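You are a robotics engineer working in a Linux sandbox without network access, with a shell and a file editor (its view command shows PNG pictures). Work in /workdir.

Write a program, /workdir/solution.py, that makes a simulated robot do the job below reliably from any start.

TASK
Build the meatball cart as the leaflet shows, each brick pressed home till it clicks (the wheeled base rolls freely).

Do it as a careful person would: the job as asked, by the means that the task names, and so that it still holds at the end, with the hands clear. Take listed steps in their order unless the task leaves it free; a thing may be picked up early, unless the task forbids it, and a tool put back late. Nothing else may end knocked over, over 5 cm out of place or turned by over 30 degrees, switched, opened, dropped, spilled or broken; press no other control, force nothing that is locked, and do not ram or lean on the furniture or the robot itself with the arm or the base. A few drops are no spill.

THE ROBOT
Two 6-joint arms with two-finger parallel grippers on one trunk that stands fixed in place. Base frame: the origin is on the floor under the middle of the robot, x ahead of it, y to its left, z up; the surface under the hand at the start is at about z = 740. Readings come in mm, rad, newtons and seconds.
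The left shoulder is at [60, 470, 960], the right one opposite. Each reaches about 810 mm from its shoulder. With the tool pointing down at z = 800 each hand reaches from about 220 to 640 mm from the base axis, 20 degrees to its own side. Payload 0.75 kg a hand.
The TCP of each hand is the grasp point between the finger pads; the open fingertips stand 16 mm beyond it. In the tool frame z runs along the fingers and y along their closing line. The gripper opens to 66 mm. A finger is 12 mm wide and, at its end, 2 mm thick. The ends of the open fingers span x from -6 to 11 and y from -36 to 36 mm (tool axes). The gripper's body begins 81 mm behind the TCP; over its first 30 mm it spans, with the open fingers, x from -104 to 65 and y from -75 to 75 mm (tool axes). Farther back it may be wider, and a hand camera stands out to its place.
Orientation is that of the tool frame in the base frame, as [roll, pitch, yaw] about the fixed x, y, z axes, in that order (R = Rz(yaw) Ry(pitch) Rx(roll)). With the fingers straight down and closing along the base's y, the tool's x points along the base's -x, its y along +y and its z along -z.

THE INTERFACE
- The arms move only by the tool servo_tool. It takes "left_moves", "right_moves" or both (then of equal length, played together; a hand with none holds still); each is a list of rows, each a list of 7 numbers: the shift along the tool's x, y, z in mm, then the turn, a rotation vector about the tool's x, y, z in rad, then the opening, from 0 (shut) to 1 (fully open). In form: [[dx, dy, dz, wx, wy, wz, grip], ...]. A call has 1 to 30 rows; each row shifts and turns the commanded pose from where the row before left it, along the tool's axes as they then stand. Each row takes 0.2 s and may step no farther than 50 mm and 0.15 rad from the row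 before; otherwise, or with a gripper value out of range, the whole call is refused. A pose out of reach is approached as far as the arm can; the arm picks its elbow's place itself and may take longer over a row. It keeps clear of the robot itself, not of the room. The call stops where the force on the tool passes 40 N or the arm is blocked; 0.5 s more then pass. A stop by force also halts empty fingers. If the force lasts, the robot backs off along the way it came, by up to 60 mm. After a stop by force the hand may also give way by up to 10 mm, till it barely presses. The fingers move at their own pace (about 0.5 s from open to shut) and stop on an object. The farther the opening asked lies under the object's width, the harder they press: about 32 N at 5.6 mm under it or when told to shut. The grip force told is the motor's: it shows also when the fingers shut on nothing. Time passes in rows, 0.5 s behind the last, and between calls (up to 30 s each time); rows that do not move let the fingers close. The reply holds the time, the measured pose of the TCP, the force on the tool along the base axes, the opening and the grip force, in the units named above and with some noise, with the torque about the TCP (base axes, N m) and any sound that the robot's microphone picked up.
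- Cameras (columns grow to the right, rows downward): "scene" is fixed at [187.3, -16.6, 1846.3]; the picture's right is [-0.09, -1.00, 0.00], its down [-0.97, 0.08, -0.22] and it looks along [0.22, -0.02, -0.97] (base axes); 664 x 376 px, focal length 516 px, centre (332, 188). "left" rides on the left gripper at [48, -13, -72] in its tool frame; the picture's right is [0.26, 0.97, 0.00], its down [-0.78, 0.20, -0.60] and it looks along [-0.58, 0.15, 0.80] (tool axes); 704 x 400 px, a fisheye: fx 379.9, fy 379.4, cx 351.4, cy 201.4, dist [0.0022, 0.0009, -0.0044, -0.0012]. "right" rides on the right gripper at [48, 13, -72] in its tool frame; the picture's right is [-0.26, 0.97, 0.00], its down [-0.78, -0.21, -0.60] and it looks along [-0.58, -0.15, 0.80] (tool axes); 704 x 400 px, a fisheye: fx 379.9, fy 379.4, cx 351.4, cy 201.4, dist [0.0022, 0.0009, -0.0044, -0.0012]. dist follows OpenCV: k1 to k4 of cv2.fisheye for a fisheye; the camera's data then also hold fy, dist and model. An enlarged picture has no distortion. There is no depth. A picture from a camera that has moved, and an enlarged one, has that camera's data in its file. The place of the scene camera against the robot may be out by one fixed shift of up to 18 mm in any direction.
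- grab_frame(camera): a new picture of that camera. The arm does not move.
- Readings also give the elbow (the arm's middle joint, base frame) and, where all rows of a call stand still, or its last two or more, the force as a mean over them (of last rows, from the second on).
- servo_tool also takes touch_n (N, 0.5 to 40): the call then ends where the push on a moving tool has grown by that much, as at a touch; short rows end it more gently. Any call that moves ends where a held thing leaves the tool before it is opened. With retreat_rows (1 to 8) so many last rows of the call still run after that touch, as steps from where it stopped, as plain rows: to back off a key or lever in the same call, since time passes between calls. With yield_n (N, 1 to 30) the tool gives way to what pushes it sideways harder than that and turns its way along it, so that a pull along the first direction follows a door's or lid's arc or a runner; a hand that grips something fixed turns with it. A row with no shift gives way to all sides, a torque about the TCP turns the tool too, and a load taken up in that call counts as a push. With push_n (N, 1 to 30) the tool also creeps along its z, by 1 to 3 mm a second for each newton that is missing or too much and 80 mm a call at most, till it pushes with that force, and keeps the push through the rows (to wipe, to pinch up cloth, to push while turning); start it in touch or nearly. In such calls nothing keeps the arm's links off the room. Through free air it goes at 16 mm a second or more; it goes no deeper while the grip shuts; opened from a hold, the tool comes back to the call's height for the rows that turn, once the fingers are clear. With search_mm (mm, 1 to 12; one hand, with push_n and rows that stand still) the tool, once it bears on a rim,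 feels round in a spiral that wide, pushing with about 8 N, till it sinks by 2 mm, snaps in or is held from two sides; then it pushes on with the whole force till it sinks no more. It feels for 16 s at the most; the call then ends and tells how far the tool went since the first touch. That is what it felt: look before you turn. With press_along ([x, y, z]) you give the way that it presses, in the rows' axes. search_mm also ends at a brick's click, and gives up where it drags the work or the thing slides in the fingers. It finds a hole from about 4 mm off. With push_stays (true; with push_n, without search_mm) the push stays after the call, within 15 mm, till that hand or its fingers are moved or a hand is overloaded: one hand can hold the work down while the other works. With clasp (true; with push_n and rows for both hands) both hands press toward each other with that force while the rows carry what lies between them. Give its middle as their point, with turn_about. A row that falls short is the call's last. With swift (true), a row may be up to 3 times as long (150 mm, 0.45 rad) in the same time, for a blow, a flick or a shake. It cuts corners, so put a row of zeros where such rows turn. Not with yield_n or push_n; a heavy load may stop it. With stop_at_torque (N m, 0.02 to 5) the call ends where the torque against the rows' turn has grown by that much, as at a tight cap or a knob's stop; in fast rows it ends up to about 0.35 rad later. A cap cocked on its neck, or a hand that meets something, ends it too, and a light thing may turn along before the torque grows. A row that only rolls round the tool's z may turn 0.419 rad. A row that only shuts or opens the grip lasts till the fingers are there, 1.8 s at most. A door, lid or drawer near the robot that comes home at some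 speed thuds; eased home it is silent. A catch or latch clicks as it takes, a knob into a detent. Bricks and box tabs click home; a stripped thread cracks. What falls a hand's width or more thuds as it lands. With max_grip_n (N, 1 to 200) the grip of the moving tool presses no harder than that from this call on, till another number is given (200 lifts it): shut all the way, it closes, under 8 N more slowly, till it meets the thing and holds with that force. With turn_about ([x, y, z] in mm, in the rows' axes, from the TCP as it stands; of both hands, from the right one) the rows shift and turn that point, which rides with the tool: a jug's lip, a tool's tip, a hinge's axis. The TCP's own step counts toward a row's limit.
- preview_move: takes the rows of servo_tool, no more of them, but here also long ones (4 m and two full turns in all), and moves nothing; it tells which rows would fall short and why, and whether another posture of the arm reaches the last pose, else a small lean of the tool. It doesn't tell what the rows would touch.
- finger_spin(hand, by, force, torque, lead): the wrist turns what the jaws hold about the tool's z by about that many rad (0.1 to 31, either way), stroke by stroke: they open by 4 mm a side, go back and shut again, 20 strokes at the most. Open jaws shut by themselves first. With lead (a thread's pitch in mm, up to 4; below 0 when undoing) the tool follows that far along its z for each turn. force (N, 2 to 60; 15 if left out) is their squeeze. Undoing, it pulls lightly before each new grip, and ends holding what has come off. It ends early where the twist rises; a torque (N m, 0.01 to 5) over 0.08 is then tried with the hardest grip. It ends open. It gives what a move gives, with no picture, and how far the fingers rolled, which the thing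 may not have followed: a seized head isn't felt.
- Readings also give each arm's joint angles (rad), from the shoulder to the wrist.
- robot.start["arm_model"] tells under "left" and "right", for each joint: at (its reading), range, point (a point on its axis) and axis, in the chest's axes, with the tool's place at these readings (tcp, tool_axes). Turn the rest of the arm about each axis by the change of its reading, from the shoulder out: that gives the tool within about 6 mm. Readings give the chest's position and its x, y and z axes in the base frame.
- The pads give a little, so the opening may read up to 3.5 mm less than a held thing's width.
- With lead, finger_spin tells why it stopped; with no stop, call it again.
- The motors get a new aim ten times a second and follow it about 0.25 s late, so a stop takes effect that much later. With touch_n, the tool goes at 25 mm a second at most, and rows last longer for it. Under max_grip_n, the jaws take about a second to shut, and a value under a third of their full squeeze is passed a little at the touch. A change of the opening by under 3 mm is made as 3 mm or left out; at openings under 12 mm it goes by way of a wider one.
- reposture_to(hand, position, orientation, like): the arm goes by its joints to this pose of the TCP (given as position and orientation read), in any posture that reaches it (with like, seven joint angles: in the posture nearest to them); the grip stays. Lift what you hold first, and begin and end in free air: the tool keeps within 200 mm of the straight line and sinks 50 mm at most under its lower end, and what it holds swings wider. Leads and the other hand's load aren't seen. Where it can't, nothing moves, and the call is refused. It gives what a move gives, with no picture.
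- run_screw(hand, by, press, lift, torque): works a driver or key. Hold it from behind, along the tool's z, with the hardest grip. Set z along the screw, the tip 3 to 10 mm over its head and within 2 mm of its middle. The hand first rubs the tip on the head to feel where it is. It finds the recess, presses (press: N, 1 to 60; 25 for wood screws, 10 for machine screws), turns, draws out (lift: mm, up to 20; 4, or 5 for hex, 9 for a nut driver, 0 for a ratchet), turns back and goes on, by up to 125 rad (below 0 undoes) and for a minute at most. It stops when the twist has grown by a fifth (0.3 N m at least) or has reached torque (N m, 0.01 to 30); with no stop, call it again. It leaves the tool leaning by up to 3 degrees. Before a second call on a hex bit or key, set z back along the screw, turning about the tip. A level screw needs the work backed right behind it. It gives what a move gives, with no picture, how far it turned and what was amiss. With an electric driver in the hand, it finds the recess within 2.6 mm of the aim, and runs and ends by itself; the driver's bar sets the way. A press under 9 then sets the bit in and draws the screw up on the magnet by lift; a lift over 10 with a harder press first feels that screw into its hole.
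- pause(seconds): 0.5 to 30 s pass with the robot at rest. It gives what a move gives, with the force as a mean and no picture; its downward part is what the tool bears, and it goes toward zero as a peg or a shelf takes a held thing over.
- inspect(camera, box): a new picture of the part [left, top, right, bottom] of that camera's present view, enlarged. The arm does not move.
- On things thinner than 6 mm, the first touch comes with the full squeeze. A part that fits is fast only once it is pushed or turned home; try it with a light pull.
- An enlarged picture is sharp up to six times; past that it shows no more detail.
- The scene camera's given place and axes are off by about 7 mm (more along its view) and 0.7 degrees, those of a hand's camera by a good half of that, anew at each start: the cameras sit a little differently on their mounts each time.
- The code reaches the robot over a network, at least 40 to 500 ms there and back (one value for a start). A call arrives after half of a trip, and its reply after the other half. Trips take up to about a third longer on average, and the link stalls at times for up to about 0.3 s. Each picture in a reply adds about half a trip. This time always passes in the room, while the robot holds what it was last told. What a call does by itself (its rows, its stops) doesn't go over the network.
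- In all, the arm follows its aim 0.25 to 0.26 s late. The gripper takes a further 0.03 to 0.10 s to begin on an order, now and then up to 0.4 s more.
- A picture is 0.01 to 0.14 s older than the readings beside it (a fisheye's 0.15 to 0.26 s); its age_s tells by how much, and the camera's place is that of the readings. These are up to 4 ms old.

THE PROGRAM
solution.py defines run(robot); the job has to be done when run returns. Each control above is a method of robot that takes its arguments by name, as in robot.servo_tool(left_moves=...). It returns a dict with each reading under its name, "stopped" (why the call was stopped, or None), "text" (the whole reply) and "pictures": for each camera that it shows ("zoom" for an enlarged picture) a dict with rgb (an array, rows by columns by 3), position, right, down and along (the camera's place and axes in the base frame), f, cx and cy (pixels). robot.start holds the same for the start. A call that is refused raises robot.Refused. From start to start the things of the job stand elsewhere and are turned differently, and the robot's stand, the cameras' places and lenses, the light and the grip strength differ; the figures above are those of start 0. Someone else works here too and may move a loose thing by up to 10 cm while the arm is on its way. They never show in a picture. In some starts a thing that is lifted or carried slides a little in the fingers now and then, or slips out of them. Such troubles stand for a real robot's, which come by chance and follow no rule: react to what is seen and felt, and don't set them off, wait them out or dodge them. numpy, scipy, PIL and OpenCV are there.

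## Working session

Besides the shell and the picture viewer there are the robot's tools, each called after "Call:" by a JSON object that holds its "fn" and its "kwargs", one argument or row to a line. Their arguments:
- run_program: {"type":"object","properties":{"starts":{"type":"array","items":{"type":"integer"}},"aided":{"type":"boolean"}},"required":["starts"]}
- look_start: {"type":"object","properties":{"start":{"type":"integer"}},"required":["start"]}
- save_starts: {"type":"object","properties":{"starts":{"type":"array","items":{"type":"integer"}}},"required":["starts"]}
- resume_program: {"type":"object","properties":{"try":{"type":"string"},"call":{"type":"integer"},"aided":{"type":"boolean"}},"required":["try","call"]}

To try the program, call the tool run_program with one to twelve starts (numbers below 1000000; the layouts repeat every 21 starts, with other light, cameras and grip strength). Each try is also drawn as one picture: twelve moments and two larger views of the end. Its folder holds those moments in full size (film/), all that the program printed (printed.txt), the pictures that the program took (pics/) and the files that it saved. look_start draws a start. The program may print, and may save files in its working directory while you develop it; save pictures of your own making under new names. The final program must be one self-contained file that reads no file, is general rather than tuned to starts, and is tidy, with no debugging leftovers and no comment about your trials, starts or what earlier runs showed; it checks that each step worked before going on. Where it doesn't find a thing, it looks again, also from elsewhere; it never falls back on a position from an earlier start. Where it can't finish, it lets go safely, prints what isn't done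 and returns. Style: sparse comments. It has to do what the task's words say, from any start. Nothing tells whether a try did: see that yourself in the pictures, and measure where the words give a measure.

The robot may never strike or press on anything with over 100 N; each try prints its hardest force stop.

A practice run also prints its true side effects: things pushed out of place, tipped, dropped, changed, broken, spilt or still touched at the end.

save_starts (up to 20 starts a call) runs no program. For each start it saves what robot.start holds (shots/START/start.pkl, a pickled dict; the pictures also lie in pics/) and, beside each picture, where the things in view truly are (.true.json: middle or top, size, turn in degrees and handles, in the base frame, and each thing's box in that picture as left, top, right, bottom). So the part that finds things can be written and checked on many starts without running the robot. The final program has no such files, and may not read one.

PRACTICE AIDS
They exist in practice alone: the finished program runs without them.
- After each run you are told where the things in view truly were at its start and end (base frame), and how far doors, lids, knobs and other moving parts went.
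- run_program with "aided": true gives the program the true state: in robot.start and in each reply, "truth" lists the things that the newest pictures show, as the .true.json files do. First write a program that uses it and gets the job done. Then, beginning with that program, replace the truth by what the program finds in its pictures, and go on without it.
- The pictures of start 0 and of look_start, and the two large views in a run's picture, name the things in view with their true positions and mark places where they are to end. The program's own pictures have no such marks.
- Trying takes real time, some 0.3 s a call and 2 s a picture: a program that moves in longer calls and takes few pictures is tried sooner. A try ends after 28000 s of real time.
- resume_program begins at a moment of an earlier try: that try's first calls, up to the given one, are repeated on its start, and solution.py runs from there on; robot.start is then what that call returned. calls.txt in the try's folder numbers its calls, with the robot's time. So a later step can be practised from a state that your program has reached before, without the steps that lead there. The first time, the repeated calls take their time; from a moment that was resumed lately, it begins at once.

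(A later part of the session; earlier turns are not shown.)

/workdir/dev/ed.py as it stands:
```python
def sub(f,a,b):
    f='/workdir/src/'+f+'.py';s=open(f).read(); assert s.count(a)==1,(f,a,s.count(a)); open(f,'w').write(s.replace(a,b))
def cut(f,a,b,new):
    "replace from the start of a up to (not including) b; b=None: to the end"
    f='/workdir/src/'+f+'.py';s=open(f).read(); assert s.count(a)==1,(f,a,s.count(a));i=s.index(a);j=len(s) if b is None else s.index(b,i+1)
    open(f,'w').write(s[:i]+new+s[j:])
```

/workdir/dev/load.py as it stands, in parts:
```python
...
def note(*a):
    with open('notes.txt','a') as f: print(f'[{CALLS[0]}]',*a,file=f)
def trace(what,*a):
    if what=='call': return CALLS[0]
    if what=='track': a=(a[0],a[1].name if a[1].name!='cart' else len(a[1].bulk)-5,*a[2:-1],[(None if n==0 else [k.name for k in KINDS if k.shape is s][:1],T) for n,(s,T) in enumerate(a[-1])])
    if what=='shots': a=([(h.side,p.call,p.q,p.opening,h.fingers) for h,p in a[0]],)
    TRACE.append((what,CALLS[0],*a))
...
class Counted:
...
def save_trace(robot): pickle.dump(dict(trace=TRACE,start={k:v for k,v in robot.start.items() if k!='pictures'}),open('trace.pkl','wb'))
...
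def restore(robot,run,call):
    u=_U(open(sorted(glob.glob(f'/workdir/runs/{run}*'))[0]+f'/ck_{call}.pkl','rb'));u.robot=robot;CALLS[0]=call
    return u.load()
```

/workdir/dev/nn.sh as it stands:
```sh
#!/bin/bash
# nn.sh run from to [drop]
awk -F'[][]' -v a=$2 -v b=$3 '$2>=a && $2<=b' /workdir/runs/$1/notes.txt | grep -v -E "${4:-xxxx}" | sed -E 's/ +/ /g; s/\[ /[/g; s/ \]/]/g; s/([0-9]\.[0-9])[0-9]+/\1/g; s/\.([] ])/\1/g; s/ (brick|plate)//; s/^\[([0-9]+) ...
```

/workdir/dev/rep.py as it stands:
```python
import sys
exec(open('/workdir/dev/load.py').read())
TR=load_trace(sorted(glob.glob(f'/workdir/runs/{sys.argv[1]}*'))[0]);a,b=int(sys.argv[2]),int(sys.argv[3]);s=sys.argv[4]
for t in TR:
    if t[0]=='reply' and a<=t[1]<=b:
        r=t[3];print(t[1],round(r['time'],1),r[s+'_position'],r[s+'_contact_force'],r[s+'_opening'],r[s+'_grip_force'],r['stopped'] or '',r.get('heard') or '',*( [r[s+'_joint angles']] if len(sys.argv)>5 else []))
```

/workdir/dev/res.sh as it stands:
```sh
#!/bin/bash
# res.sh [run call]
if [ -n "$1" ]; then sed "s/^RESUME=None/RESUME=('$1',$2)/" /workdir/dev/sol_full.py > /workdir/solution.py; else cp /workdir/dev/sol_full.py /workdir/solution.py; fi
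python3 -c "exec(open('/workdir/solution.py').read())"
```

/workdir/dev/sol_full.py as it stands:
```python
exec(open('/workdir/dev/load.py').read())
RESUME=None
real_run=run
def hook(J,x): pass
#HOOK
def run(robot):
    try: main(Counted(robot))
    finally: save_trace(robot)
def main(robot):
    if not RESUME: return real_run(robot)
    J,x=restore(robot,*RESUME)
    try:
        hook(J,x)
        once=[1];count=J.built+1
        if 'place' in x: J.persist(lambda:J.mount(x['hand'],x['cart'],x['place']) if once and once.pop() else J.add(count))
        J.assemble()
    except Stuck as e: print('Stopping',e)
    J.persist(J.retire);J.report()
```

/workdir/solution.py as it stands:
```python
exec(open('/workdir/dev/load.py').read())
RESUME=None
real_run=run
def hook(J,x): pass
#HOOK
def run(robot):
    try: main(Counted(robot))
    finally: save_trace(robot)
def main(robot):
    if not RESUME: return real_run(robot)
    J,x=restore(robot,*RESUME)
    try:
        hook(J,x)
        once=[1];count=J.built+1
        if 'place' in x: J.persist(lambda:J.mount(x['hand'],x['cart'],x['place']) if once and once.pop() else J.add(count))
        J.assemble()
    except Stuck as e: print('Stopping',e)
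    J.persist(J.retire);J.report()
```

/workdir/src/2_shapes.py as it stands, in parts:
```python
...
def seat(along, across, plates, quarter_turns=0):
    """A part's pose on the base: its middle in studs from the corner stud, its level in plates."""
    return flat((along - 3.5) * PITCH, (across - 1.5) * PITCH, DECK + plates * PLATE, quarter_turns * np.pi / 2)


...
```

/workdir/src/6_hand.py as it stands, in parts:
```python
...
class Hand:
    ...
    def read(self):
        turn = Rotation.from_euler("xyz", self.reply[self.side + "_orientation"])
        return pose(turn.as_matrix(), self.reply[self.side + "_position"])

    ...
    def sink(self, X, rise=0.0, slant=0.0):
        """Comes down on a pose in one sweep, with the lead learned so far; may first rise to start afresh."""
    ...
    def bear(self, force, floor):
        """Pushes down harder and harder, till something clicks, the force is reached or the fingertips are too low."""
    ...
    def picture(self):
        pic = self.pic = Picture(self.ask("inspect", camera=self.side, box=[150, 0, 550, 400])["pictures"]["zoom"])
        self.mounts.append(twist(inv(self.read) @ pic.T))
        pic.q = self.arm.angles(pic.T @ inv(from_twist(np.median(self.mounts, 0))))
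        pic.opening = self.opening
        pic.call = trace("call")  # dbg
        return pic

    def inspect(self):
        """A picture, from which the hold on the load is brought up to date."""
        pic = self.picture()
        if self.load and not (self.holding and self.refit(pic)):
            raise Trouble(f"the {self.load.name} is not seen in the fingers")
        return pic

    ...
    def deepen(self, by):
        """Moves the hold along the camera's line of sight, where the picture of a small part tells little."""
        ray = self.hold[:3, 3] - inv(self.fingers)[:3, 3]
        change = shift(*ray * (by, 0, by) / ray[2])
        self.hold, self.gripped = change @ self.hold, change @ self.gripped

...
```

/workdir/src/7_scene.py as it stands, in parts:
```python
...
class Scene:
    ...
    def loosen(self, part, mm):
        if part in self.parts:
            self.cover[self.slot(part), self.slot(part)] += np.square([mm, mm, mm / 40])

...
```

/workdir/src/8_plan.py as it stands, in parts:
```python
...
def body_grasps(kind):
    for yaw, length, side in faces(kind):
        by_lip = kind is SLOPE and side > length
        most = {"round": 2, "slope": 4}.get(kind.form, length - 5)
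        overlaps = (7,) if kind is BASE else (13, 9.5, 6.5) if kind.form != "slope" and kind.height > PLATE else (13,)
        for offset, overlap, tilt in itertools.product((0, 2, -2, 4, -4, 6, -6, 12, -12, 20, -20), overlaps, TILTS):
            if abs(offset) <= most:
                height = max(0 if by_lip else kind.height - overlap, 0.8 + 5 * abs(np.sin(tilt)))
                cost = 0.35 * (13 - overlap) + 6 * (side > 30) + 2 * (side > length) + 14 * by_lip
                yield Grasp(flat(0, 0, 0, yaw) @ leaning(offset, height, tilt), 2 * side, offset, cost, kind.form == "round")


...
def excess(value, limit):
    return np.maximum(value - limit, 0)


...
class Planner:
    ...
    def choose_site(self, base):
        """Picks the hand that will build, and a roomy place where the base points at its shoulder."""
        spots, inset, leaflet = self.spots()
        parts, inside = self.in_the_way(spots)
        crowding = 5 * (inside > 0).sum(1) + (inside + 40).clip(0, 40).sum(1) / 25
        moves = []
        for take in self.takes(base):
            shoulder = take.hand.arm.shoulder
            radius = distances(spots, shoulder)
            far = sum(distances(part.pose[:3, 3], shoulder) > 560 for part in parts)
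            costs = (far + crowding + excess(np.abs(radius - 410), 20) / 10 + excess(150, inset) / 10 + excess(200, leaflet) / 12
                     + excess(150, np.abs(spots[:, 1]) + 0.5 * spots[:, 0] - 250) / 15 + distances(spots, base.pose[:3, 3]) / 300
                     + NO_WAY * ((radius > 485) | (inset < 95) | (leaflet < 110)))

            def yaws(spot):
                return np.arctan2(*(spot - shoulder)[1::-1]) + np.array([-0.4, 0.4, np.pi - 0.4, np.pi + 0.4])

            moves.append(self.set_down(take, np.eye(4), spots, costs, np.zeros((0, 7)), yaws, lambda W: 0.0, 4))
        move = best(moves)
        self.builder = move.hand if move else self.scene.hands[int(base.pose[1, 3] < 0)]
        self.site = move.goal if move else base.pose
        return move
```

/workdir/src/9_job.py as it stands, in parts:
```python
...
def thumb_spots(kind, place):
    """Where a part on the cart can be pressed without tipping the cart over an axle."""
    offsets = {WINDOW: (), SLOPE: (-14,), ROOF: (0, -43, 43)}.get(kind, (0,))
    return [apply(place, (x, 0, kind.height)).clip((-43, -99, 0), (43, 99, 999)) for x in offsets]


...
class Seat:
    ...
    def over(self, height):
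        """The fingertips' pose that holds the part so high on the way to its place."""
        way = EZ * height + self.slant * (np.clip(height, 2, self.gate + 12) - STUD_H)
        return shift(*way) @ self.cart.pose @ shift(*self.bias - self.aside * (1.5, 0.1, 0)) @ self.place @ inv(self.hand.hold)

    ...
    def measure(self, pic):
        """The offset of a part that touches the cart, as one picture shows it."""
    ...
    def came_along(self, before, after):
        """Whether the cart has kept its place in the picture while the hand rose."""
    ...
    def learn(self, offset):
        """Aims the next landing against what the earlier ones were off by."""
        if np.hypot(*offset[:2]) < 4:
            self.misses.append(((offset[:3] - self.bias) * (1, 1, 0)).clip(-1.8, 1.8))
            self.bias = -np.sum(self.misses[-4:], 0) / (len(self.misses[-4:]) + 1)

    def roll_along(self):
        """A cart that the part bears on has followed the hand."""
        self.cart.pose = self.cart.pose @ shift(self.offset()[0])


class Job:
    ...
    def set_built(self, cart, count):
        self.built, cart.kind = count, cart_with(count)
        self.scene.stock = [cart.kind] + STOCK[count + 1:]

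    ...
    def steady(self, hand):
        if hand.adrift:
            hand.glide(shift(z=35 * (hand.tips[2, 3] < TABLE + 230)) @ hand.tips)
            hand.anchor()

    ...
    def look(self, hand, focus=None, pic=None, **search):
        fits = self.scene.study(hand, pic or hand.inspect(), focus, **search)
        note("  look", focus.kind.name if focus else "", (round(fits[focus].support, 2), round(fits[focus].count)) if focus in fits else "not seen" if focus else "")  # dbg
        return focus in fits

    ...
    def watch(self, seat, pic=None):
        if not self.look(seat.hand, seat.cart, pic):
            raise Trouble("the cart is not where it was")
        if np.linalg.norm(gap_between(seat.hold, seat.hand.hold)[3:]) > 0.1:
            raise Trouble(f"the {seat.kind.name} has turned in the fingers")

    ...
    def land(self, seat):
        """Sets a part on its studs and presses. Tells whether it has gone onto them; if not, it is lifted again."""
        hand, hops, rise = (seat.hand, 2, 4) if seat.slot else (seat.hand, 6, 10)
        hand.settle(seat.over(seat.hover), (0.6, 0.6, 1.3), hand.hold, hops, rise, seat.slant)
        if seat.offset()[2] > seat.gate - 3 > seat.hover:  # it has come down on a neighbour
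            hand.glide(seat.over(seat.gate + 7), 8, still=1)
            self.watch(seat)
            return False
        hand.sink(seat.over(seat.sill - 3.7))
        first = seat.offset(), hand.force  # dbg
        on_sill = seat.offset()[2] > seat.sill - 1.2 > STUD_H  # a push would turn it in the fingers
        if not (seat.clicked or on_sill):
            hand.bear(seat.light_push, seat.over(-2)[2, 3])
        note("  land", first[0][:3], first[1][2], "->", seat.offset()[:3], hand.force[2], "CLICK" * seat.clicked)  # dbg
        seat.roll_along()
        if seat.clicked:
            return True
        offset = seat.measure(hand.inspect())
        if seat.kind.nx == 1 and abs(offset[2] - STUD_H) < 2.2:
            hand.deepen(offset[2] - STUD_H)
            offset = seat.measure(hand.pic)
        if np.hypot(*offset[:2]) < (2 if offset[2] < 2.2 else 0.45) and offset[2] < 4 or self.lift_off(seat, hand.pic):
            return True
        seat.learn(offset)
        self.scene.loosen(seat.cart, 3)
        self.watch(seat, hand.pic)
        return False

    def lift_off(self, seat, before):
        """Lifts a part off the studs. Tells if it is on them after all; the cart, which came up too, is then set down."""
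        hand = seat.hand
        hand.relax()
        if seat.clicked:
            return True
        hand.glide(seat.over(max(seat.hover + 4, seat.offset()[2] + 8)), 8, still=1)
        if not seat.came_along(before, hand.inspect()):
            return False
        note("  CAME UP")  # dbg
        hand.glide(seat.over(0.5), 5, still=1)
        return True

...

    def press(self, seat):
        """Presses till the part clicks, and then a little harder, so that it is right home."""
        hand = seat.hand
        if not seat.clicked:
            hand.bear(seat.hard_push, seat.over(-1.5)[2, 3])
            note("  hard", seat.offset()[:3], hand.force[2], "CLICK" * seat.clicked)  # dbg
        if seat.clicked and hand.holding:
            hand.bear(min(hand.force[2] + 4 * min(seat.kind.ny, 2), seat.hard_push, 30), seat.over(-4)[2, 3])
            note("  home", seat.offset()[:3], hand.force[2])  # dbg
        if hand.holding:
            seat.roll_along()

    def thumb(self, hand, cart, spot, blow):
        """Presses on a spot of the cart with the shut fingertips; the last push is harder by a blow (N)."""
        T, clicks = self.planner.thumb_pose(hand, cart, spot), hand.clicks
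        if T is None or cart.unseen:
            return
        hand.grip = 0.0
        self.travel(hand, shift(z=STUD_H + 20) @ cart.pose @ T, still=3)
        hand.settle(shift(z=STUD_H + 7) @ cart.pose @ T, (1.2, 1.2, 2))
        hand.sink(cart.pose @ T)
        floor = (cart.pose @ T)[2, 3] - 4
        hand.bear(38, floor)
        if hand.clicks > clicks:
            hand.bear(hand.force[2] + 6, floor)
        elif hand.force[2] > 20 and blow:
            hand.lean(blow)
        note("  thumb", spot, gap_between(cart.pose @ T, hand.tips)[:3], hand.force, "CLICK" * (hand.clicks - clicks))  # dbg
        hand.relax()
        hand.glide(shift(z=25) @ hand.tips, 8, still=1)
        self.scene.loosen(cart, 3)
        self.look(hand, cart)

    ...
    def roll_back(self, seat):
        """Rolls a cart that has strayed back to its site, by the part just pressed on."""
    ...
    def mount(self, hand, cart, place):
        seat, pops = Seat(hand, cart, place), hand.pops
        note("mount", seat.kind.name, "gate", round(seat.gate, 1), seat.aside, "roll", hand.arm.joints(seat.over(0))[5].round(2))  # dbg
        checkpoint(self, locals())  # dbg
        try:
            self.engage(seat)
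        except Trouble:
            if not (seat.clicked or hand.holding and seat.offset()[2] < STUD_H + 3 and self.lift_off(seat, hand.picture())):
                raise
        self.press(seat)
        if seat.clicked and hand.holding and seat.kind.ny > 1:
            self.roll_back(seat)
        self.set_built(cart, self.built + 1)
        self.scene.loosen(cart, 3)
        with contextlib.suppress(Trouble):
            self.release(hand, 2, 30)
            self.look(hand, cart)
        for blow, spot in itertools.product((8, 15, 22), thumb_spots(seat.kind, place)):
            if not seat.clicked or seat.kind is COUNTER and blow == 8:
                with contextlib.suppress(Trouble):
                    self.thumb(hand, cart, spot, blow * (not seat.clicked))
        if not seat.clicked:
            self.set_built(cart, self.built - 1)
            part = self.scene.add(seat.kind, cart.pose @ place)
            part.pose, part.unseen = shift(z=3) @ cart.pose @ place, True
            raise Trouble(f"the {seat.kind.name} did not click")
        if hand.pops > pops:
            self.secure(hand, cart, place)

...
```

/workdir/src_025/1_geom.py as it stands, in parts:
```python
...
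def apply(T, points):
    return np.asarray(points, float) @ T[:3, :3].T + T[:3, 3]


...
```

View /tmp/s.png

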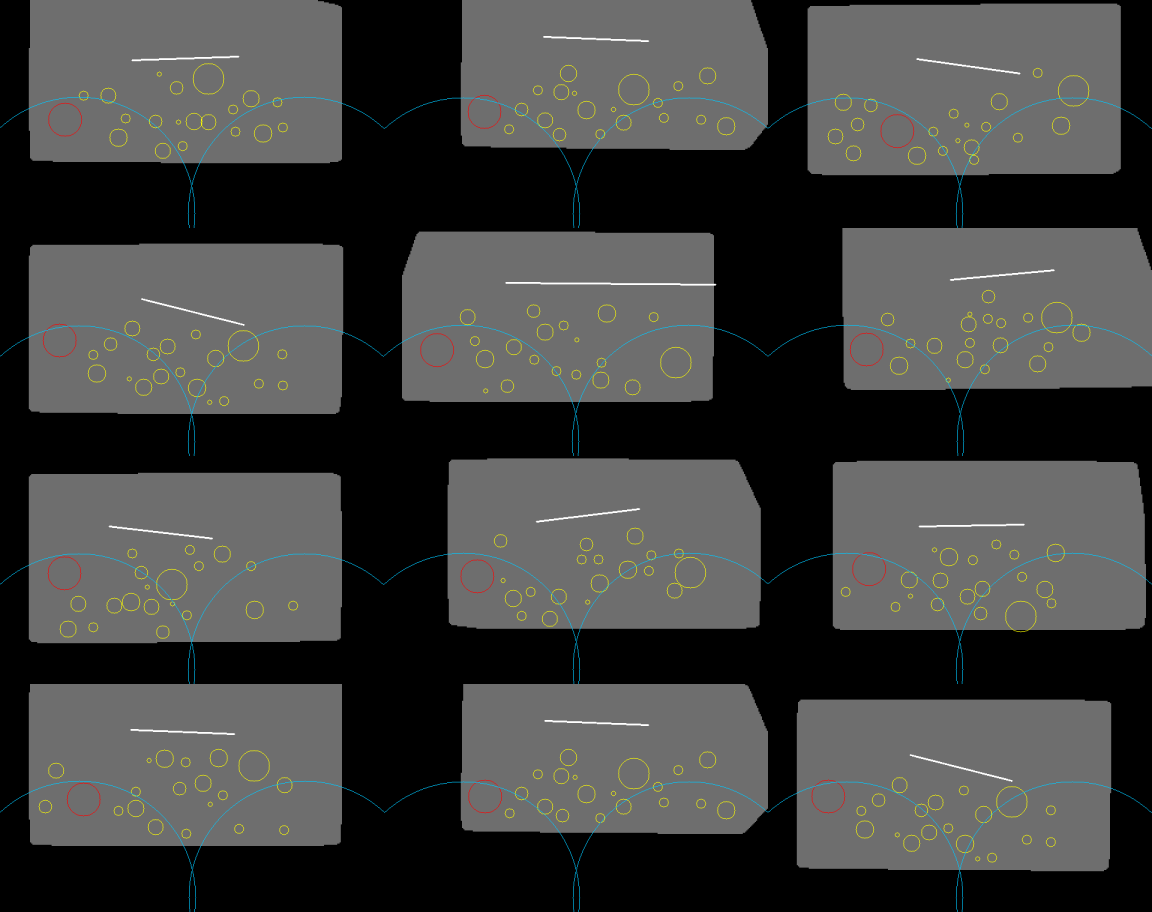

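```bash
cd /workdir; cp -r src src_029; cat dev/ed.py; cat > /tmp/e.py <<'E'
exec(open('/workdir/dev/ed.py').read())
sub('8_plan','excess(150, inset) / 10','excess(180, inset) / 3.5')
sub('8_plan','''        overlaps = (7,) if kind is BASE else (13, 9.5, 6.5) if kind.form != "slope" and kind.height > PLATE else (13,)
''','''        overlaps = {BASE: (7,), SLOPE: (13,), WINDOW: (13, 11.3, 6.5)}.get(kind, (13, 9.5, 6.5) if kind.height > PLATE else (13,))
''')
sub('9_job','''    offsets = {WINDOW: (), SLOPE: (-14,), ROOF: (0, -43, 43)}.get(kind, (0,))
    return [apply(place, (x, 0, kind.height)).clip((-43, -99, 0), (43, 99, 999)) for x in offsets]
''','''    offsets = {WINDOW: (), SLOPE: ((3, -4), (-14, 0)), ROOF: ((0, 0), (-43, 0), (43, 0))}.get(kind, ((0, 0),))
    return [apply(place, (x, 0, kind.height + z)).clip((-43, -99, 0), (43, 99, 999)) for x, z in offsets]
''')
cut('9_job','        hand.sink(seat.over(seat.sill - 3.7))','    def lift_off(','''        hand.sink(seat.over(seat.sill - 3.7))
        # A push turns a big round part in the fingers, unless it has begun to go on.
        perched = seat.kind.form == "round" and seat.kind.nx > 1 and seat.offset()[2] > STUD_H - 0.4
        for force, floor in ((0 if perched else seat.light_push, -2), (seat.hard_push, -1.5)):
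            first = seat.offset(), hand.force  # dbg
            if force and not seat.clicked:
                hand.bear(force, seat.over(floor)[2, 3])
            note("  land" if floor == -2 else "  hard", first[0][:3], first[1][2], "->", seat.offset()[:3], hand.force[2], "CLICK" * seat.clicked)  # dbg
            seat.roll_along()
            if seat.clicked:
                break
            if not self.sits(seat):
                return False
        return True

    def sits(self, seat):
        """Whether a part that has not clicked has gone onto its studs; if not, it is lifted again."""
        hand = seat.hand
        offset = seat.measure(hand.inspect())
        if seat.kind.nx == 1 and abs(offset[2] - STUD_H) < 2.2:
            hand.deepen(offset[2] - STUD_H)
            offset = seat.measure(hand.pic)
        if np.hypot(*offset[:2]) < (2 if offset[2] < 2.2 else 0.45) and offset[2] < 4 or self.lift_off(seat, hand.pic):
            return True
        seat.learn(offset)
        self.scene.loosen(seat.cart, 3)
        self.watch(seat, hand.pic)
        return False

''')
cut('9_job','    def press(self, seat):','    def thumb(','''    def press_home(self, seat):
        """Presses a part that has clicked a little harder, so that it is right home."""
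        hand = seat.hand
        hand.bear(min(hand.force[2] + 4 * min(seat.kind.ny, 2), seat.hard_push, 30), seat.over(-4)[2, 3])
        note("  home", seat.offset()[:3], hand.force[2])  # dbg
        if hand.holding:
            seat.roll_along()
            if seat.kind.ny > 1:
                self.roll_back(seat)

''')
cut('9_job','''        except Trouble:
            if not (seat.clicked or hand.holding''','''        self.set_built(cart, self.built + 1)''','''        except Trouble:
            near = hand.holding and cart in self.scene.parts and seat.offset()[2] < 25
            if not (seat.clicked or near and self.lift_off(seat, hand.picture())):
                raise
            if not seat.clicked:
                hand.bear(seat.hard_push, seat.over(-1.5)[2, 3])
        if seat.clicked and hand.holding:
            self.press_home(seat)
''')
cut('9_job','''        if not seat.clicked:
            self.set_built(cart, self.built - 1)''','''        if hand.pops > pops:''','')
E
python3 /tmp/e.py; sed -n '/    def land/,/    def shift_part/p' src/9_job.py | grep -v "# dbg" | sed -n '1,20p;95,140p'
```

```text
def sub(f,a,b):
    f='/workdir/src/'+f+'.py';s=open(f).read(); assert s.count(a)==1,(f,a,s.count(a)); open(f,'w').write(s.replace(a,b))
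def cut(f,a,b,new):
    "replace from the start of a up to (not including) b; b=None: to the end"
    f='/workdir/src/'+f+'.py';s=open(f).read(); assert s.count(a)==1,(f,a,s.count(a));i=s.index(a);j=len(s) if b is None else s.index(b,i+1)
    open(f,'w').write(s[:i]+new+s[j:])
    def land(self, seat):
        """Sets a part on its studs and presses. Tells whether it has gone onto them; if not, it is lifted again."""
        hand, hops, rise = (seat.hand, 2, 4) if seat.slot else (seat.hand, 6, 10)
        hand.settle(seat.over(seat.hover), (0.6, 0.6, 1.3), hand.hold, hops, rise, seat.slant)
        if seat.offset()[2] > seat.gate - 3 > seat.hover:  # it has come down on a neighbour
            hand.glide(seat.over(seat.gate + 7), 8, still=1)
            self.watch(seat)
            return False
        hand.sink(seat.over(seat.sill - 3.7))
        # A push turns a big round part in the fingers, unless it has begun to go on.
        perched = seat.kind.form == "round" and seat.kind.nx > 1 and seat.offset()[2] > STUD_H - 0.4
        for force, floor in ((0 if perched else seat.light_push, -2), (seat.hard_push, -1.5)):
            if force and not seat.clicked:
                hand.bear(force, seat.over(floor)[2, 3])
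            seat.roll_along()
            if seat.clicked:
                break
            if not self.sits(seat):
                return False
        return True
        """Presses on the cart's parts, the nearest to a place first, till all that came loose have clicked again."""
        spots = [spot for _, kind, place in LEAFLET[:self.built] for spot in thumb_spots(kind, place)]
        for spot in sorted(spots, key=lambda spot: np.linalg.norm(spot - near[:3, 3])):
            if self.loose > 0:
                self.confirm(cart)
                self.thumb(hand, cart, spot, 0)

    def roll_back(self, seat):
        """Rolls a cart that has strayed back to its site, by the part just pressed on."""
        way = (inv(seat.cart.pose) @ self.planner.site)[0, 3]
        if abs(way) > 18:
            with contextlib.suppress(Trouble):
                seat.hand.relax()
                seat.hand.glide(seat.cart.pose @ shift(way) @ inv(seat.cart.pose) @ seat.hand.tips, 4, still=1)
            seat.roll_along()

    def mount(self, hand, cart, place):
        seat, pops = Seat(hand, cart, place), hand.pops
        try:
            self.engage(seat)
        except Trouble:
            near = hand.holding and cart in self.scene.parts and seat.offset()[2] < 25
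            if not (seat.clicked or near and self.lift_off(seat, hand.picture())):
                raise
            if not seat.clicked:
                hand.bear(seat.hard_push, seat.over(-1.5)[2, 3])
        if seat.clicked and hand.holding:
            self.press_home(seat)
        self.set_built(cart, self.built + 1)
        self.scene.loosen(cart, 3)
        with contextlib.suppress(Trouble):
            self.release(hand, 2, 30)
            self.look(hand, cart)
        for blow, spot in itertools.product((8, 15, 22), thumb_spots(seat.kind, place)):
            if not seat.clicked or seat.kind is COUNTER and blow == 8:
                with contextlib.suppress(Trouble):
                    self.thumb(hand, cart, spot, blow * (not seat.clicked))
        if hand.pops > pops:
            self.secure(hand, cart, place)

    def shift_part(self, move):
```

```bash
cd /workdir; cat > /tmp/e.py <<'E'
exec(open('/workdir/dev/ed.py').read())
sub('9_job','''        if not seat.came_along(before, hand.inspect()):
            return False
''','''        if not seat.came_along(before, hand.picture()):
            hand.inspect(hand.pic)
            return False
''')
sub('6_hand','''    def inspect(self):
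        """A picture, from which the hold on the load is brought up to date."""
        pic = self.picture()
''','''    def inspect(self, pic=None):
        """A picture, from which the hold on the load is brought up to date."""
        pic = pic or self.picture()
''')
E
python3 /tmp/e.py; ls runs/029_start13/ck_6* runs/029_start15/ck_1*; bash dev/res.sh 029_start13 626
```

```text
runs/029_start13/ck_604.pkl
runs/029_start13/ck_619.pkl
runs/029_start13/ck_626.pkl
runs/029_start15/ck_111.pkl
runs/029_start15/ck_125.pkl
runs/029_start15/ck_132.pkl
runs/029_start15/ck_150.pkl
runs/029_start15/ck_172.pkl
```

Call:
{"fn": "resume_program", "kwargs": {
  "try": "029_start13",
  "call": 626
}}

```text
start 13: the program ran to its end; ended at 1305 s after 106 calls; force stops 0; side effects: none; picture: runs/030_start13/film.png
truly, at the start (base frame, mm): dark grey wheeled base middle [515.0, 428.0, 758.0], turned 73.0 degrees; blue two-by-four brick middle [545.0, -125.0, 752.0], turned 69.0 degrees; blue two-by-four brick middle [233.0, 517.0, 752.0], turned 65.0 degrees; white one-by-four brick middle [340.0, 474.0, 752.0], turned -177.0 degrees; light green round brick middle [290.0, 23.0, 752.0], turned 78.0 degrees; yellow three-by-four building plate middle [310.0, -260.0, 745.0], turned -77.0 degrees; yellow three-by-four building plate middle [346.0, 254.0, 745.0], turned 30.0 degrees; grey round brick middle [562.0, 8.0, 752.0], turned -149.0 degrees; black two-by-two building plate middle [328.0, -419.0, 745.0], turned -90.0 degrees; orange two-by-two brick middle [242.0, 413.0, 752.0], turned -40.0 degrees; white round brick middle [495.0, -246.0, 752.0], turned 35.0 degrees; red round brick middle [339.0, 82.0, 752.0], turned -98.0 degrees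; brown round brick middle [407.0, 187.0, 752.0], turned 71.0 degrees; white one-by-four window frame middle [331.0, 325.0, 761.0], turned -15.0 degrees; white one-by-four window frame middle [325.0, 169.0, 761.0], turned -177.0 degrees; red two-by-eight building plate middle [418.0, 83.0, 745.0], turned 81.0 degrees
truly, at the end (base frame, mm): dark grey wheeled base middle [480.0, 531.0, 758.0], turned -16.0 degrees; blue two-by-four brick middle [434.0, 544.0, 784.0], turned -106.0 degrees; blue two-by-four brick middle [526.0, 518.0, 784.0], turned -106.0 degrees; white one-by-four brick middle [473.0, 508.0, 784.0], turned 164.0 degrees; light green round brick middle [484.0, 546.0, 784.0], turned 164.0 degrees; yellow three-by-four building plate middle [518.0, 520.0, 796.0], turned 74.0 degrees; yellow three-by-four building plate middle [441.0, 542.0, 797.0], turned -106.0 degrees; grey round brick middle [484.0, 546.0, 803.0], turned 164.0 degrees; black two-by-two building plate middle [484.0, 546.0, 816.0], turned -16.0 degrees; orange two-by-two brick middle [449.0, 539.0, 809.0], turned -16.0 degrees; white round brick middle [506.0, 507.0, 809.0], turned 164.0 degrees; red round brick middle [450.0, 514.0, 809.0], turned -154.0 degrees; brown round brick middle [509.0, 547.0, 809.0], turned 105.0 degrees; white one-by-four window frame middle [426.0, 546.0, 819.0], turned 74.0 degrees; white one-by-four window frame middle [534.0, 516.0, 819.0], turned -106.0 degrees; red two-by-eight building plate middle [480.0, 531.0, 841.0], turned 164.0 degrees
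The cart is built, and every part has clicked.
```

```bash
cd /workdir; bash dev/nn.sh 030_start13 640 740 'look|  at |held' | head -40; bash dev/res.sh 029_start15 172
```

```text
643 land [5.1 0.2 3.8] 8.2 -> [6.1 0.3 0.6] 23.9 
644 seen [0.4 -0.0 0.3 0.2 0.3 0.1] 0.8 481
645 heard click
645 hard [1.5 0.5 -0.3] 23.9 -> [0.6 0.7 -0.6] 28.4 CLICK
646 home [-1.2 0.4 -0.8] 31.3
650 pick red sloped left [216 120] cost 19 tilt -0.1 off 0 z 1.4 open 61.6 
654 shut 46.8 33.0
656 put red sloped [280 120] 0.0
659 down [0.1 -1.8 -0.4 -0.7 0.7 0.0] [-0.6 1.8 15]
663 pick red sloped left [279 121] cost 2 tilt -0.0 off 0 z 6.2 open 45.6 
669 shut 30.4 33.4
671 mount red sloped gate 19.2 [1 0 0] roll -2.7
682 thread [1.5 2.1 13.8 0.0 0.2 0.3] [4 0 4]
687 heard click
687 land [0.6 0.6 3.6] 9.5 -> [-1.3 0.7 0] 19.7 CLICK
688 home [-0.2 0.7 -0.3] 27.4
692 DONE 17 red sloped loose 0 cpu 5
692 pick yellow round right [491 -29] cost 5 tilt -0.4 off 0 z 6.2 open 45.6 
696 shut 30.1 33.2
698 put yellow round [390 70] 0.0
701 down [-1.2 -0.0 0.1 -0.3 0.1 0.0] [-9.8 -13.9 6.8]
705 pick yellow round left [391 71] cost 1 tilt -0.0 off 0 z 6.2 open 45.6 
713 shut 30.1 32.9
715 mount yellow round gate 4.3 [0 0 0] roll 0.0
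724 heard click
724 land [1.7 -0.0 2.9] 8.8 -> [0.2 0.0 -0.5] 16.6 CLICK
726 home [-0.8 0.0 -0.7] 24.7
730 DONE 18 yellow round loose 0 cpu 10
```

```bash
cd /workdir; bash dev/nn.sh 029_start13 626 700 'look|  at |held' | head -40; bash dev/nn.sh 030_start13 626 643 'look|  at |held'; python3 dev/rep.py 029_start13 636 645 left | cut -c1-160;  python3 dev/rep.py 030_start13 636 647 left | cut -c1-160
```

```text
626 mount red sloped gate 19.2 [-1 0 0] roll 0.4
628 SLID [1.0 -0.0 -0.7 0.3 2.3 -0.1]
634 thread [-2.3 -0.6 13.7 0.0 -0.0 0.2] [-8 -1 2]
639 land [6.4 -0.6 5.8] 10.4 -> [6.6 0.5 0.6] 22.8 
640 seen [-1.1 -0.1 1.4 0.0 -0.2 -0.5] 0.8 456
643 hard [-0.9 0.5 0.0] 35.7 
657 thumb [-26 -0 121.2] [0.5 0.2 0.2] [0.9 0.1 1.3] 
671 thumb [-26 -0 121.2] [-1.0 0.0 -0.1] [0.8 0.3 1.7] 
684 thumb [-26 -0 121.2] [-0.5 0.1 -0.2] [-0.1 0.4 1.5] 
687 TROUBLE the red sloped did not click
692 pick red sloped left [440 540] cost 2 tilt -0.0 off 0 z 6.2 open 45.6 ASTRAY
697 shut 30.6 33.7
699 put red sloped [350 360] 0.0
700 TROUBLE stopped in row 17 (left hand): the force on the tool passed its limit at 46 N (the readings are from af
700 put red sloped [370 350] 0.0
626 mount red sloped gate 19.2 [-1 0 0] roll 0.4
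635 thread [-2.6 -0.7 14.7 0.2 0.1 0.1] [-8 -2 1]
643 land [5.1 0.2 3.8] 8.2 -> [6.1 0.3 0.6] 23.9 
636 1127.7 [447.5, 539.6, 869.9] [-6.8, -2.6, 10.4] 30.4 33.3  
637 1129.0 [449.0, 539.3, 869.2] [-6.9, -2.6, 15.3] 30.4 33.1  
638 1130.0 [449.9, 539.1, 869.1] [-1.8, -1.0, 20.9] 30.4 33.0  
639 1131.1 [448.2, 540.7, 864.6] [3.1, 0.6, 22.8] 30.4 33.2  
641 1132.7 [447.7, 540.9, 864.2] [1.6, -1.7, 25.8] 30.4 32.9  
642 1133.8 [447.6, 540.9, 864.0] [3.8, 0.5, 33.6] 30.4 33.3  
643 1134.9 [447.4, 541.0, 863.9] [4.3, 1.2, 35.7] 30.4 32.9  
644 1135.7 [447.4, 540.4, 864.9] [-1.4, -1.1, -1.8] 30.4 33.2  
645 1137.1 [447.7, 541.5, 866.2] [-0.2, -0.3, -2.8] 35.4 0.0  
636 1128.4 [440.1, 542.3, 876.7] [-6.1, -1.8, 1.9] 30.4 32.4  
637 1130.9 [441.4, 542.8, 875.9] [-5.6, 0.6, 0.3] 30.4 33.2  
638 1133.4 [439.5, 542.1, 875.2] [-9.4, -1.0, 1.3] 30.4 33.0  
639 1135.8 [440.1, 542.2, 875.7] [-9.3, -1.7, 1.1] 30.4 33.5  
640 1137.5 [447.0, 541.3, 867.9] [-8.9, -1.1, 8.2] 30.4 32.0  
641 1138.7 [448.0, 540.9, 867.7] [-5.5, -1.3, 12.6] 30.4 32.8  
642 1139.7 [448.2, 540.9, 864.9] [0.3, -0.8, 17.3] 30.4 33.0  
643 1140.8 [448.0, 541.0, 864.7] [4.1, -0.1, 23.9] 30.4 32.8  
645 1142.3 [447.3, 541.5, 864.4] [2.4, -0.8, 28.4] 30.4 33.0  click
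646 1143.4 [446.1, 541.6, 864.1] [-5.7, -1.1, 31.3] 30.4 33.3  
647 1144.3 [446.1, 541.4, 865.0] [-1.5, -0.6, -1.6] 30.4 33.2  
```

```bash
cd /workdir; python3 - <<'E'
import glob,re,collections
C=collections.Counter()
for d in glob.glob('runs/02[5-9]*'):
    try: calls={int(l.split()[0]):l.split() for l in open(d+'/calls.txt') if l[0].isdigit() or l.strip()[0].isdigit()}
    except Exception as e: print(d,e);continue
    for l in open(d+'/notes.txt'):
        m=re.match(r'\[(\d+)\] heard (.*)',l)
        if m and int(m[1]) in calls: C[([w for w in calls[int(m[1])] if w.split('(')[0] in('inspect','servo_tool','reposture_to')][:1] or ['?'])[0][:10],m[2]]+=1
print(C)
E
sed -n '636,644p' runs/029_start13/calls.txt | cut -c1-150; python3 - <<'E'
import pickle
t=pickle.load(open('/workdir/runs/030_start13/trace.pkl','rb'))
print([r for r in t['trace'] if r[0]=='reply' and r[1]==645][0][3].keys())
E
```

```text
Counter({('servo_tool', 'click'): 358, ('servo_tool', 'click, pop'): 39, ('servo_tool', 'pop'): 21, ('servo_tool', 'click, pop, click, pop'): 3, ('servo_tool', 'click, click'): 2, ('servo_tool', 'thud'): 2, ('servo_tool', 'pop, pop'): 2, ('servo_tool', 'pop, click, pop'): 1})
636 1127.7 s servo_tool
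637 1129.0 s servo_tool
638 1130.0 s servo_tool
639 1131.1 s servo_tool
640 1131.3 s inspect
641 1132.7 s servo_tool
642 1133.8 s servo_tool
643 1134.9 s servo_tool
644 1135.7 s servo_tool
dict_keys(['stopped', 'time', 'left_position', 'left_orientation', 'left_contact_force', 'left_wrist_torque', 'left_opening', 'left_grip_force', 'left_joint angles', 'left_elbow', 'right_position', 'right_orientation', 'right_contact_force', 'right_wrist_torque', 'right_opening', 'right_grip_force', 'right_joint angles', 'right_elbow', "left joints allow a turn about the tool's z of", 'chest position', 'chest axes', 'heard'])
```

```bash
cd /workdir; cat > solution.py <<'E'
exec(open('/workdir/dev/load.py').read())
def run(robot):
    robot=Counted(robot)
    try:
        J,x=restore(robot,'029_start13',626)
        hand,cart,place=x['hand'],x['cart'],x['place']
        hand.reply=robot.start;hand.load=None;hand.aim=hand.q;hand.adrift=True;hand.grip=hand.opening
        J.set_built(cart,J.built+1);J.scene.loosen(cart,8)
        J.steady(hand);J.look(hand,cart);J.look(hand,cart)
        for blow in (0,8,15):
            J.thumb(hand,cart,thumb_spots(SLOPE,place)[0],blow)
    finally: save_trace(robot)
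E
```

```text
(no output)
```

Call:
{"fn": "resume_program", "kwargs": {
  "try": "029_start13",
  "call": 646
}}

```text
start 13: the program ran to its end; ended at 1170 s after 24 calls; force stops 1, the hardest at 40 N; side effects: none; picture: runs/031_start13/film.png
truly, at the start (base frame, mm): dark grey wheeled base middle [515.0, 428.0, 758.0], turned 73.0 degrees; blue two-by-four brick middle [545.0, -125.0, 752.0], turned 69.0 degrees; blue two-by-four brick middle [233.0, 517.0, 752.0], turned 65.0 degrees; white one-by-four brick middle [340.0, 474.0, 752.0], turned -177.0 degrees; light green round brick middle [290.0, 23.0, 752.0], turned 78.0 degrees; yellow three-by-four building plate middle [310.0, -260.0, 745.0], turned -77.0 degrees; yellow three-by-four building plate middle [346.0, 254.0, 745.0], turned 30.0 degrees; grey round brick middle [562.0, 8.0, 752.0], turned -149.0 degrees; black two-by-two building plate middle [328.0, -419.0, 745.0], turned -90.0 degrees; orange two-by-two brick middle [242.0, 413.0, 752.0], turned -40.0 degrees; white round brick middle [495.0, -246.0, 752.0], turned 35.0 degrees; red round brick middle [339.0, 82.0, 752.0], turned -98.0 degrees; brown round brick middle [407.0, 187.0, 752.0], turned 71.0 degrees; white one-by-four window frame middle [331.0, 325.0, 761.0], turned -15.0 degrees; white one-by-four window frame middle [325.0, 169.0, 761.0], turned -177.0 degrees; red two-by-eight building plate middle [418.0, 83.0, 745.0], turned 81.0 degrees
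truly, at the end (base frame, mm): dark grey wheeled base middle [539.0, 515.0, 758.0], turned -15.0 degrees; blue two-by-four brick middle [492.0, 528.0, 784.0], turned -105.0 degrees; blue two-by-four brick middle [585.0, 503.0, 784.0], turned -105.0 degrees; white one-by-four brick middle [532.0, 492.0, 784.0], turned 165.0 degrees; light green round brick middle [543.0, 531.0, 784.0], turned 165.0 degrees; yellow three-by-four building plate middle [577.0, 505.0, 796.0], turned 75.0 degrees; yellow three-by-four building plate middle [500.0, 526.0, 796.0], turned -105.0 degrees; grey round brick middle [543.0, 531.0, 803.0], turned 165.0 degrees; black two-by-two building plate middle [543.0, 531.0, 816.0], turned -15.0 degrees; orange two-by-two brick middle [508.0, 524.0, 809.0], turned -15.0 degrees; white round brick middle [565.0, 492.0, 809.0], turned 165.0 degrees; red round brick middle [509.0, 499.0, 809.0], turned -153.0 degrees; brown round brick middle [568.0, 532.0, 809.0], turned 106.0 degrees; white one-by-four window frame middle [485.0, 530.0, 819.0], turned 75.0 degrees; white one-by-four window frame middle [593.0, 501.0, 819.0], turned -105.0 degrees; red two-by-eight building plate middle [539.0, 515.0, 841.0], turned 165.0 degrees
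```

```bash
cd /workdir; bash dev/nn.sh 031_start13 0 740 '  at |held' | head -40; python3 dev/rep.py 031_start13 627 650 left | cut -c1-100
```

```text
629 look cart (0.8, 612)
630 look cart (0.8, 605)
637 thumb [-43 0 117.2] [0.5 -0.8 0.5] [7.1 0.9 38.3] 
640 look cart (0.7, 410)
647 thumb [-43 0 117.2] [1.2 0.2 -0.3] [1.2 1 1.3] 
650 weak 0.0 0.7 42
650 look cart not seen
627 1140.9 [453.9, 543.1, 950.0] [0.8, 0.5, -6.7] 35.4 0.1  
628 1141.8 [453.5, 543.0, 950.5] [3.3, 0.6, -1.4] 35.4 0.0  
631 1144.7 [446.5, 541.4, 898.5] [1.2, 0.7, 4.3] 0.0 22.6  
632 1147.1 [447.3, 541.5, 885.8] [1.6, 1.8, 4.4] 0.0 22.7  
633 1148.7 [446.6, 540.4, 875.9] [0.8, -0.7, 8.0] 0.0 22.8  
634 1149.8 [446.9, 540.4, 875.5] [0.5, 0.0, 14.2] 0.0 23.3  
635 1150.9 [446.9, 540.3, 875.5] [1.7, 1.2, 22.5] 0.0 22.9  
636 1152.0 [446.4, 540.5, 875.3] [-2.1, -0.1, 26.7] 0.0 23.1  
637 1153.1 [446.5, 540.7, 875.0] [7.1, 0.9, 38.3] 0.0 23.2  
638 1153.9 [446.3, 540.5, 876.1] [-2.4, -2.3, 0.1] 0.0 23.1  
639 1156.0 [448.1, 540.6, 901.6] [0.4, -0.3, -7.1] 0.0 22.8  
641 1158.3 [446.5, 541.9, 898.1] [-0.3, -0.7, 3.0] 0.0 22.6  
642 1160.6 [447.3, 541.6, 885.5] [2.6, 0.3, 4.9] 0.0 23.0  
643 1162.3 [448.3, 541.1, 876.5] [2.3, 0.1, 7.3] 0.0 22.9  
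644 1163.4 [449.5, 540.9, 876.0] [6.4, 0.5, 16.9] 0.0 23.0  
645 1164.5 [449.1, 541.1, 875.8] [6.3, 1.2, 20.9] 0.0 23.6  
646 1165.5 [448.5, 541.4, 875.4] [2.0, 0.1, 26.8] 0.0 23.4  
647 1166.9 [448.1, 541.3, 874.1] [1.2, 1.0, 1.3] 0.0 0.0 stopped in row 2 (left hand): the force on 
648 1167.8 [449.4, 541.1, 875.3] [-0.8, 0.1, -7.0] 0.0 0.0  
649 1169.9 [454.1, 541.7, 909.2] [3.9, -0.5, -5.2] 0.0 0.0  
```

```bash
cd /workdir; grep "heard" runs/029_start13/notes.txt | tail -5; cat > solution.py <<'E'
import re
def run(robot):
    def show(n,r): print(n,r['time'],r.get('heard'),r['left_contact_force'],r['left_position'],len(r['text']),re.findall(r'[^\n]*(?:click|heard|sound)[^\n]*',r['text']))
    show('start',robot.start)
    show('pause',robot.pause(seconds=1.0))
    r=robot.inspect(camera='left',box=[150,0,550,400]);print(list(r.keys()),r['text'][:300])
    for n in range(4): show('push',robot.servo_tool(left_moves=[[0,0,1.5,0,0,0,0]]*2))
E
```

```text
[614] heard click
[731] heard pop
[757] heard click
[767] heard pop, pop
[774] heard pop, pop
```

Call:
{"fn": "resume_program", "kwargs": {
  "try": "029_start13",
  "call": 639
}}

```text
start 13: the program ran to its end; ended at 1137 s after 6 calls; force stops 0; side effects: gerobak is still touched; picture: runs/032_start13/film.png
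truly, at the start (base frame, mm): dark grey wheeled base middle [515.0, 428.0, 758.0], turned 73.0 degrees; blue two-by-four brick middle [545.0, -125.0, 752.0], turned 69.0 degrees; blue two-by-four brick middle [233.0, 517.0, 752.0], turned 65.0 degrees; white one-by-four brick middle [340.0, 474.0, 752.0], turned -177.0 degrees; light green round brick middle [290.0, 23.0, 752.0], turned 78.0 degrees; yellow three-by-four building plate middle [310.0, -260.0, 745.0], turned -77.0 degrees; yellow three-by-four building plate middle [346.0, 254.0, 745.0], turned 30.0 degrees; grey round brick middle [562.0, 8.0, 752.0], turned -149.0 degrees; black two-by-two building plate middle [328.0, -419.0, 745.0], turned -90.0 degrees; orange two-by-two brick middle [242.0, 413.0, 752.0], turned -40.0 degrees; white round brick middle [495.0, -246.0, 752.0], turned 35.0 degrees; red round brick middle [339.0, 82.0, 752.0], turned -98.0 degrees; brown round brick middle [407.0, 187.0, 752.0], turned 71.0 degrees; white one-by-four window frame middle [331.0, 325.0, 761.0], turned -15.0 degrees; white one-by-four window frame middle [325.0, 169.0, 761.0], turned -177.0 degrees; red two-by-eight building plate middle [418.0, 83.0, 745.0], turned 81.0 degrees
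truly, at the end (base frame, mm): dark grey wheeled base middle [490.0, 529.0, 758.0], turned -15.0 degrees; blue two-by-four brick middle [444.0, 541.0, 784.0], turned -105.0 degrees; blue two-by-four brick middle [537.0, 516.0, 784.0], turned -105.0 degrees; white one-by-four brick middle [484.0, 505.0, 784.0], turned 165.0 degrees; light green round brick middle [495.0, 544.0, 784.0], turned 165.0 degrees; yellow three-by-four building plate middle [529.0, 518.0, 796.0], turned 75.0 degrees; yellow three-by-four building plate middle [452.0, 539.0, 796.0], turned -105.0 degrees; grey round brick middle [495.0, 544.0, 803.0], turned 165.0 degrees; black two-by-two building plate middle [495.0, 544.0, 816.0], turned -15.0 degrees; orange two-by-two brick middle [459.0, 537.0, 809.0], turned -15.0 degrees; white round brick middle [517.0, 505.0, 809.0], turned 165.0 degrees; red round brick middle [461.0, 512.0, 809.0], turned -153.0 degrees; brown round brick middle [520.0, 545.0, 809.0], turned 106.0 degrees; white one-by-four window frame middle [436.0, 543.0, 819.0], turned 75.0 degrees; white one-by-four window frame middle [544.0, 514.0, 819.0], turned -105.0 degrees; red two-by-eight building plate middle [490.0, 529.0, 841.0], turned 165.0 degrees
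start 1131.1 None [4.2, 1.1, 23.1] [448.2, 540.4, 864.7] 796 []
pause 1132.8 click [3.3, 0.3, 19.0] [447.9, 540.5, 864.5] 820 ['heard: click']
['stopped', 'text', '1.42 times; it has an f, cx and cy of its own', 'pictures'] 1.42 times; it has an f, cx and cy of its own
push 1134.1 None [3.3, -1.3, 24.1] [448.6, 540.3, 864.4] 798 []
push 1135.2 None [1.3, -0.5, 27.4] [450.0, 539.9, 864.1] 796 []
push 1136.2 None [0.3, -0.1, 31.3] [451.8, 539.1, 864.3] 797 []
push 1137.3 None [-0.3, -1.8, 34.9] [453.5, 538.8, 864.1] 800 []
```

```bash
cd /workdir; cat > solution.py <<'E'
import re,time
def run(robot):
    def show(n,r): print(n,r['time'],r.get('heard'),r['left_contact_force'],r['left_position'])
    time.sleep(1.5)
    show('pause',robot.pause(seconds=0.5))
    show('pause',robot.pause(seconds=1.0))
E
```

```text
(no output)
```

Call:
{"fn": "resume_program", "kwargs": {
  "try": "029_start13",
  "call": 639
}}

```text
start 13: the program ran to its end; ended at 1136 s after 2 calls; force stops 0; side effects: gerobak is still touched; picture: runs/033_start13/film.png
truly, at the start (base frame, mm): dark grey wheeled base middle [515.0, 428.0, 758.0], turned 73.0 degrees; blue two-by-four brick middle [545.0, -125.0, 752.0], turned 69.0 degrees; blue two-by-four brick middle [233.0, 517.0, 752.0], turned 65.0 degrees; white one-by-four brick middle [340.0, 474.0, 752.0], turned -177.0 degrees; light green round brick middle [290.0, 23.0, 752.0], turned 78.0 degrees; yellow three-by-four building plate middle [310.0, -260.0, 745.0], turned -77.0 degrees; yellow three-by-four building plate middle [346.0, 254.0, 745.0], turned 30.0 degrees; grey round brick middle [562.0, 8.0, 752.0], turned -149.0 degrees; black two-by-two building plate middle [328.0, -419.0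, 745.0], turned -90.0 degrees; orange two-by-two brick middle [242.0, 413.0, 752.0], turned -40.0 degrees; white round brick middle [495.0, -246.0, 752.0], turned 35.0 degrees; red round brick middle [339.0, 82.0, 752.0], turned -98.0 degrees; brown round brick middle [407.0, 187.0, 752.0], turned 71.0 degrees; white one-by-four window frame middle [331.0, 325.0, 761.0], turned -15.0 degrees; white one-by-four window frame middle [325.0, 169.0, 761.0], turned -177.0 degrees; red two-by-eight building plate middle [418.0, 83.0, 745.0], turned 81.0 degrees
truly, at the end (base frame, mm): dark grey wheeled base middle [484.0, 530.0, 758.0], turned -15.0 degrees; blue two-by-four brick middle [438.0, 543.0, 784.0], turned -105.0 degrees; blue two-by-four brick middle [531.0, 518.0, 784.0], turned -105.0 degrees; white one-by-four brick middle [478.0, 507.0, 784.0], turned 165.0 degrees; light green round brick middle [488.0, 546.0, 784.0], turned 165.0 degrees; yellow three-by-four building plate middle [523.0, 520.0, 796.0], turned 75.0 degrees; yellow three-by-four building plate middle [446.0, 541.0, 796.0], turned -105.0 degrees; orange two-by-two brick middle [453.0, 539.0, 809.0], turned -15.0 degrees; white round brick middle [511.0, 506.0, 809.0], turned 165.0 degrees; red round brick middle [455.0, 513.0, 809.0], turned -153.0 degrees; white one-by-four window frame middle [430.0, 545.0, 819.0], turned 75.0 degrees; white one-by-four window frame middle [538.0, 516.0, 819.0], turned -105.0 degrees; red two-by-eight building plate middle [484.0, 530.0, 841.0], turned 165.0 degrees; red two-by-three sloped brick middle [220.0, 122.0, 752.0], turned 99.0 degrees; red two-by-three sloped brick middle [446.0, 541.0, 854.0], turned 165.0 degrees; white two-by-two brick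 middle [484.0, 530.0, 854.0], turned 165.0 degrees
pause 1133.8 click [3.1, 0.3, 19.0] [447.9, 540.5, 864.5]
pause 1135.4 None [2.7, -0.3, 20.1] [447.8, 540.5, 864.5]
```

```bash
cd /workdir; cat > solution.py <<'E'
import re,time
def run(robot):
    def show(n,r): print(n,r['time'],r.get('heard'),r['left_contact_force'],r['left_position'])
    time.sleep(1.5)
    r=robot.inspect(camera='left',box=[150,0,550,400]);print(r['text'])
    show('pause',robot.pause(seconds=0.5))
    show('pause',robot.pause(seconds=1.0))
E
```

```text
(no output)
```

Call:
{"fn": "resume_program", "kwargs": {
  "try": "029_start13",
  "call": 639
}}

```text
start 13: the program ran to its end; ended at 1136 s after 3 calls; force stops 0; side effects: gerobak is still touched; picture: runs/034_start13/film.png
truly, at the start (base frame, mm): dark grey wheeled base middle [515.0, 428.0, 758.0], turned 73.0 degrees; blue two-by-four brick middle [545.0, -125.0, 752.0], turned 69.0 degrees; blue two-by-four brick middle [233.0, 517.0, 752.0], turned 65.0 degrees; white one-by-four brick middle [340.0, 474.0, 752.0], turned -177.0 degrees; light green round brick middle [290.0, 23.0, 752.0], turned 78.0 degrees; yellow three-by-four building plate middle [310.0, -260.0, 745.0], turned -77.0 degrees; yellow three-by-four building plate middle [346.0, 254.0, 745.0], turned 30.0 degrees; grey round brick middle [562.0, 8.0, 752.0], turned -149.0 degrees; black two-by-two building plate middle [328.0, -419.0, 745.0], turned -90.0 degrees; orange two-by-two brick middle [242.0, 413.0, 752.0], turned -40.0 degrees; white round brick middle [495.0, -246.0, 752.0], turned 35.0 degrees; red round brick middle [339.0, 82.0, 752.0], turned -98.0 degrees; brown round brick middle [407.0, 187.0,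 752.0], turned 71.0 degrees; white one-by-four window frame middle [331.0, 325.0, 761.0], turned -15.0 degrees; white one-by-four window frame middle [325.0, 169.0, 761.0], turned -177.0 degrees; red two-by-eight building plate middle [418.0, 83.0, 745.0], turned 81.0 degrees
truly, at the end (base frame, mm): dark grey wheeled base middle [484.0, 530.0, 758.0], turned -15.0 degrees; blue two-by-four brick middle [438.0, 543.0, 784.0], turned -105.0 degrees; blue two-by-four brick middle [531.0, 518.0, 784.0], turned -105.0 degrees; white one-by-four brick middle [478.0, 507.0, 784.0], turned 165.0 degrees; light green round brick middle [488.0, 546.0, 784.0], turned 165.0 degrees; yellow three-by-four building plate middle [523.0, 520.0, 796.0], turned 75.0 degrees; yellow three-by-four building plate middle [446.0, 541.0, 796.0], turned -105.0 degrees; orange two-by-two brick middle [453.0, 539.0, 809.0], turned -15.0 degrees; white round brick middle [511.0, 506.0, 809.0], turned 165.0 degrees; red round brick middle [455.0, 513.0, 809.0], turned -153.0 degrees; white one-by-four window frame middle [430.0, 545.0, 819.0], turned 75.0 degrees; white one-by-four window frame middle [538.0, 516.0, 819.0], turned -105.0 degrees; red two-by-eight building plate middle [484.0, 530.0, 841.0], turned 165.0 degrees; red two-by-three sloped brick middle [220.0, 122.0, 752.0], turned 99.0 degrees; red two-by-three sloped brick middle [446.0, 541.0, 854.0], turned 165.0 degrees; white two-by-two brick middle [484.0, 530.0, 854.0], turned 165.0 degrees
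1.42 times; it has an f, cx and cy of its own
pause 1134.0 None [2.5, 0.3, 19.9] [447.9, 540.5, 864.5]
pause 1135.7 None [2.5, -0.8, 20.4] [447.8, 540.5, 864.5]
```

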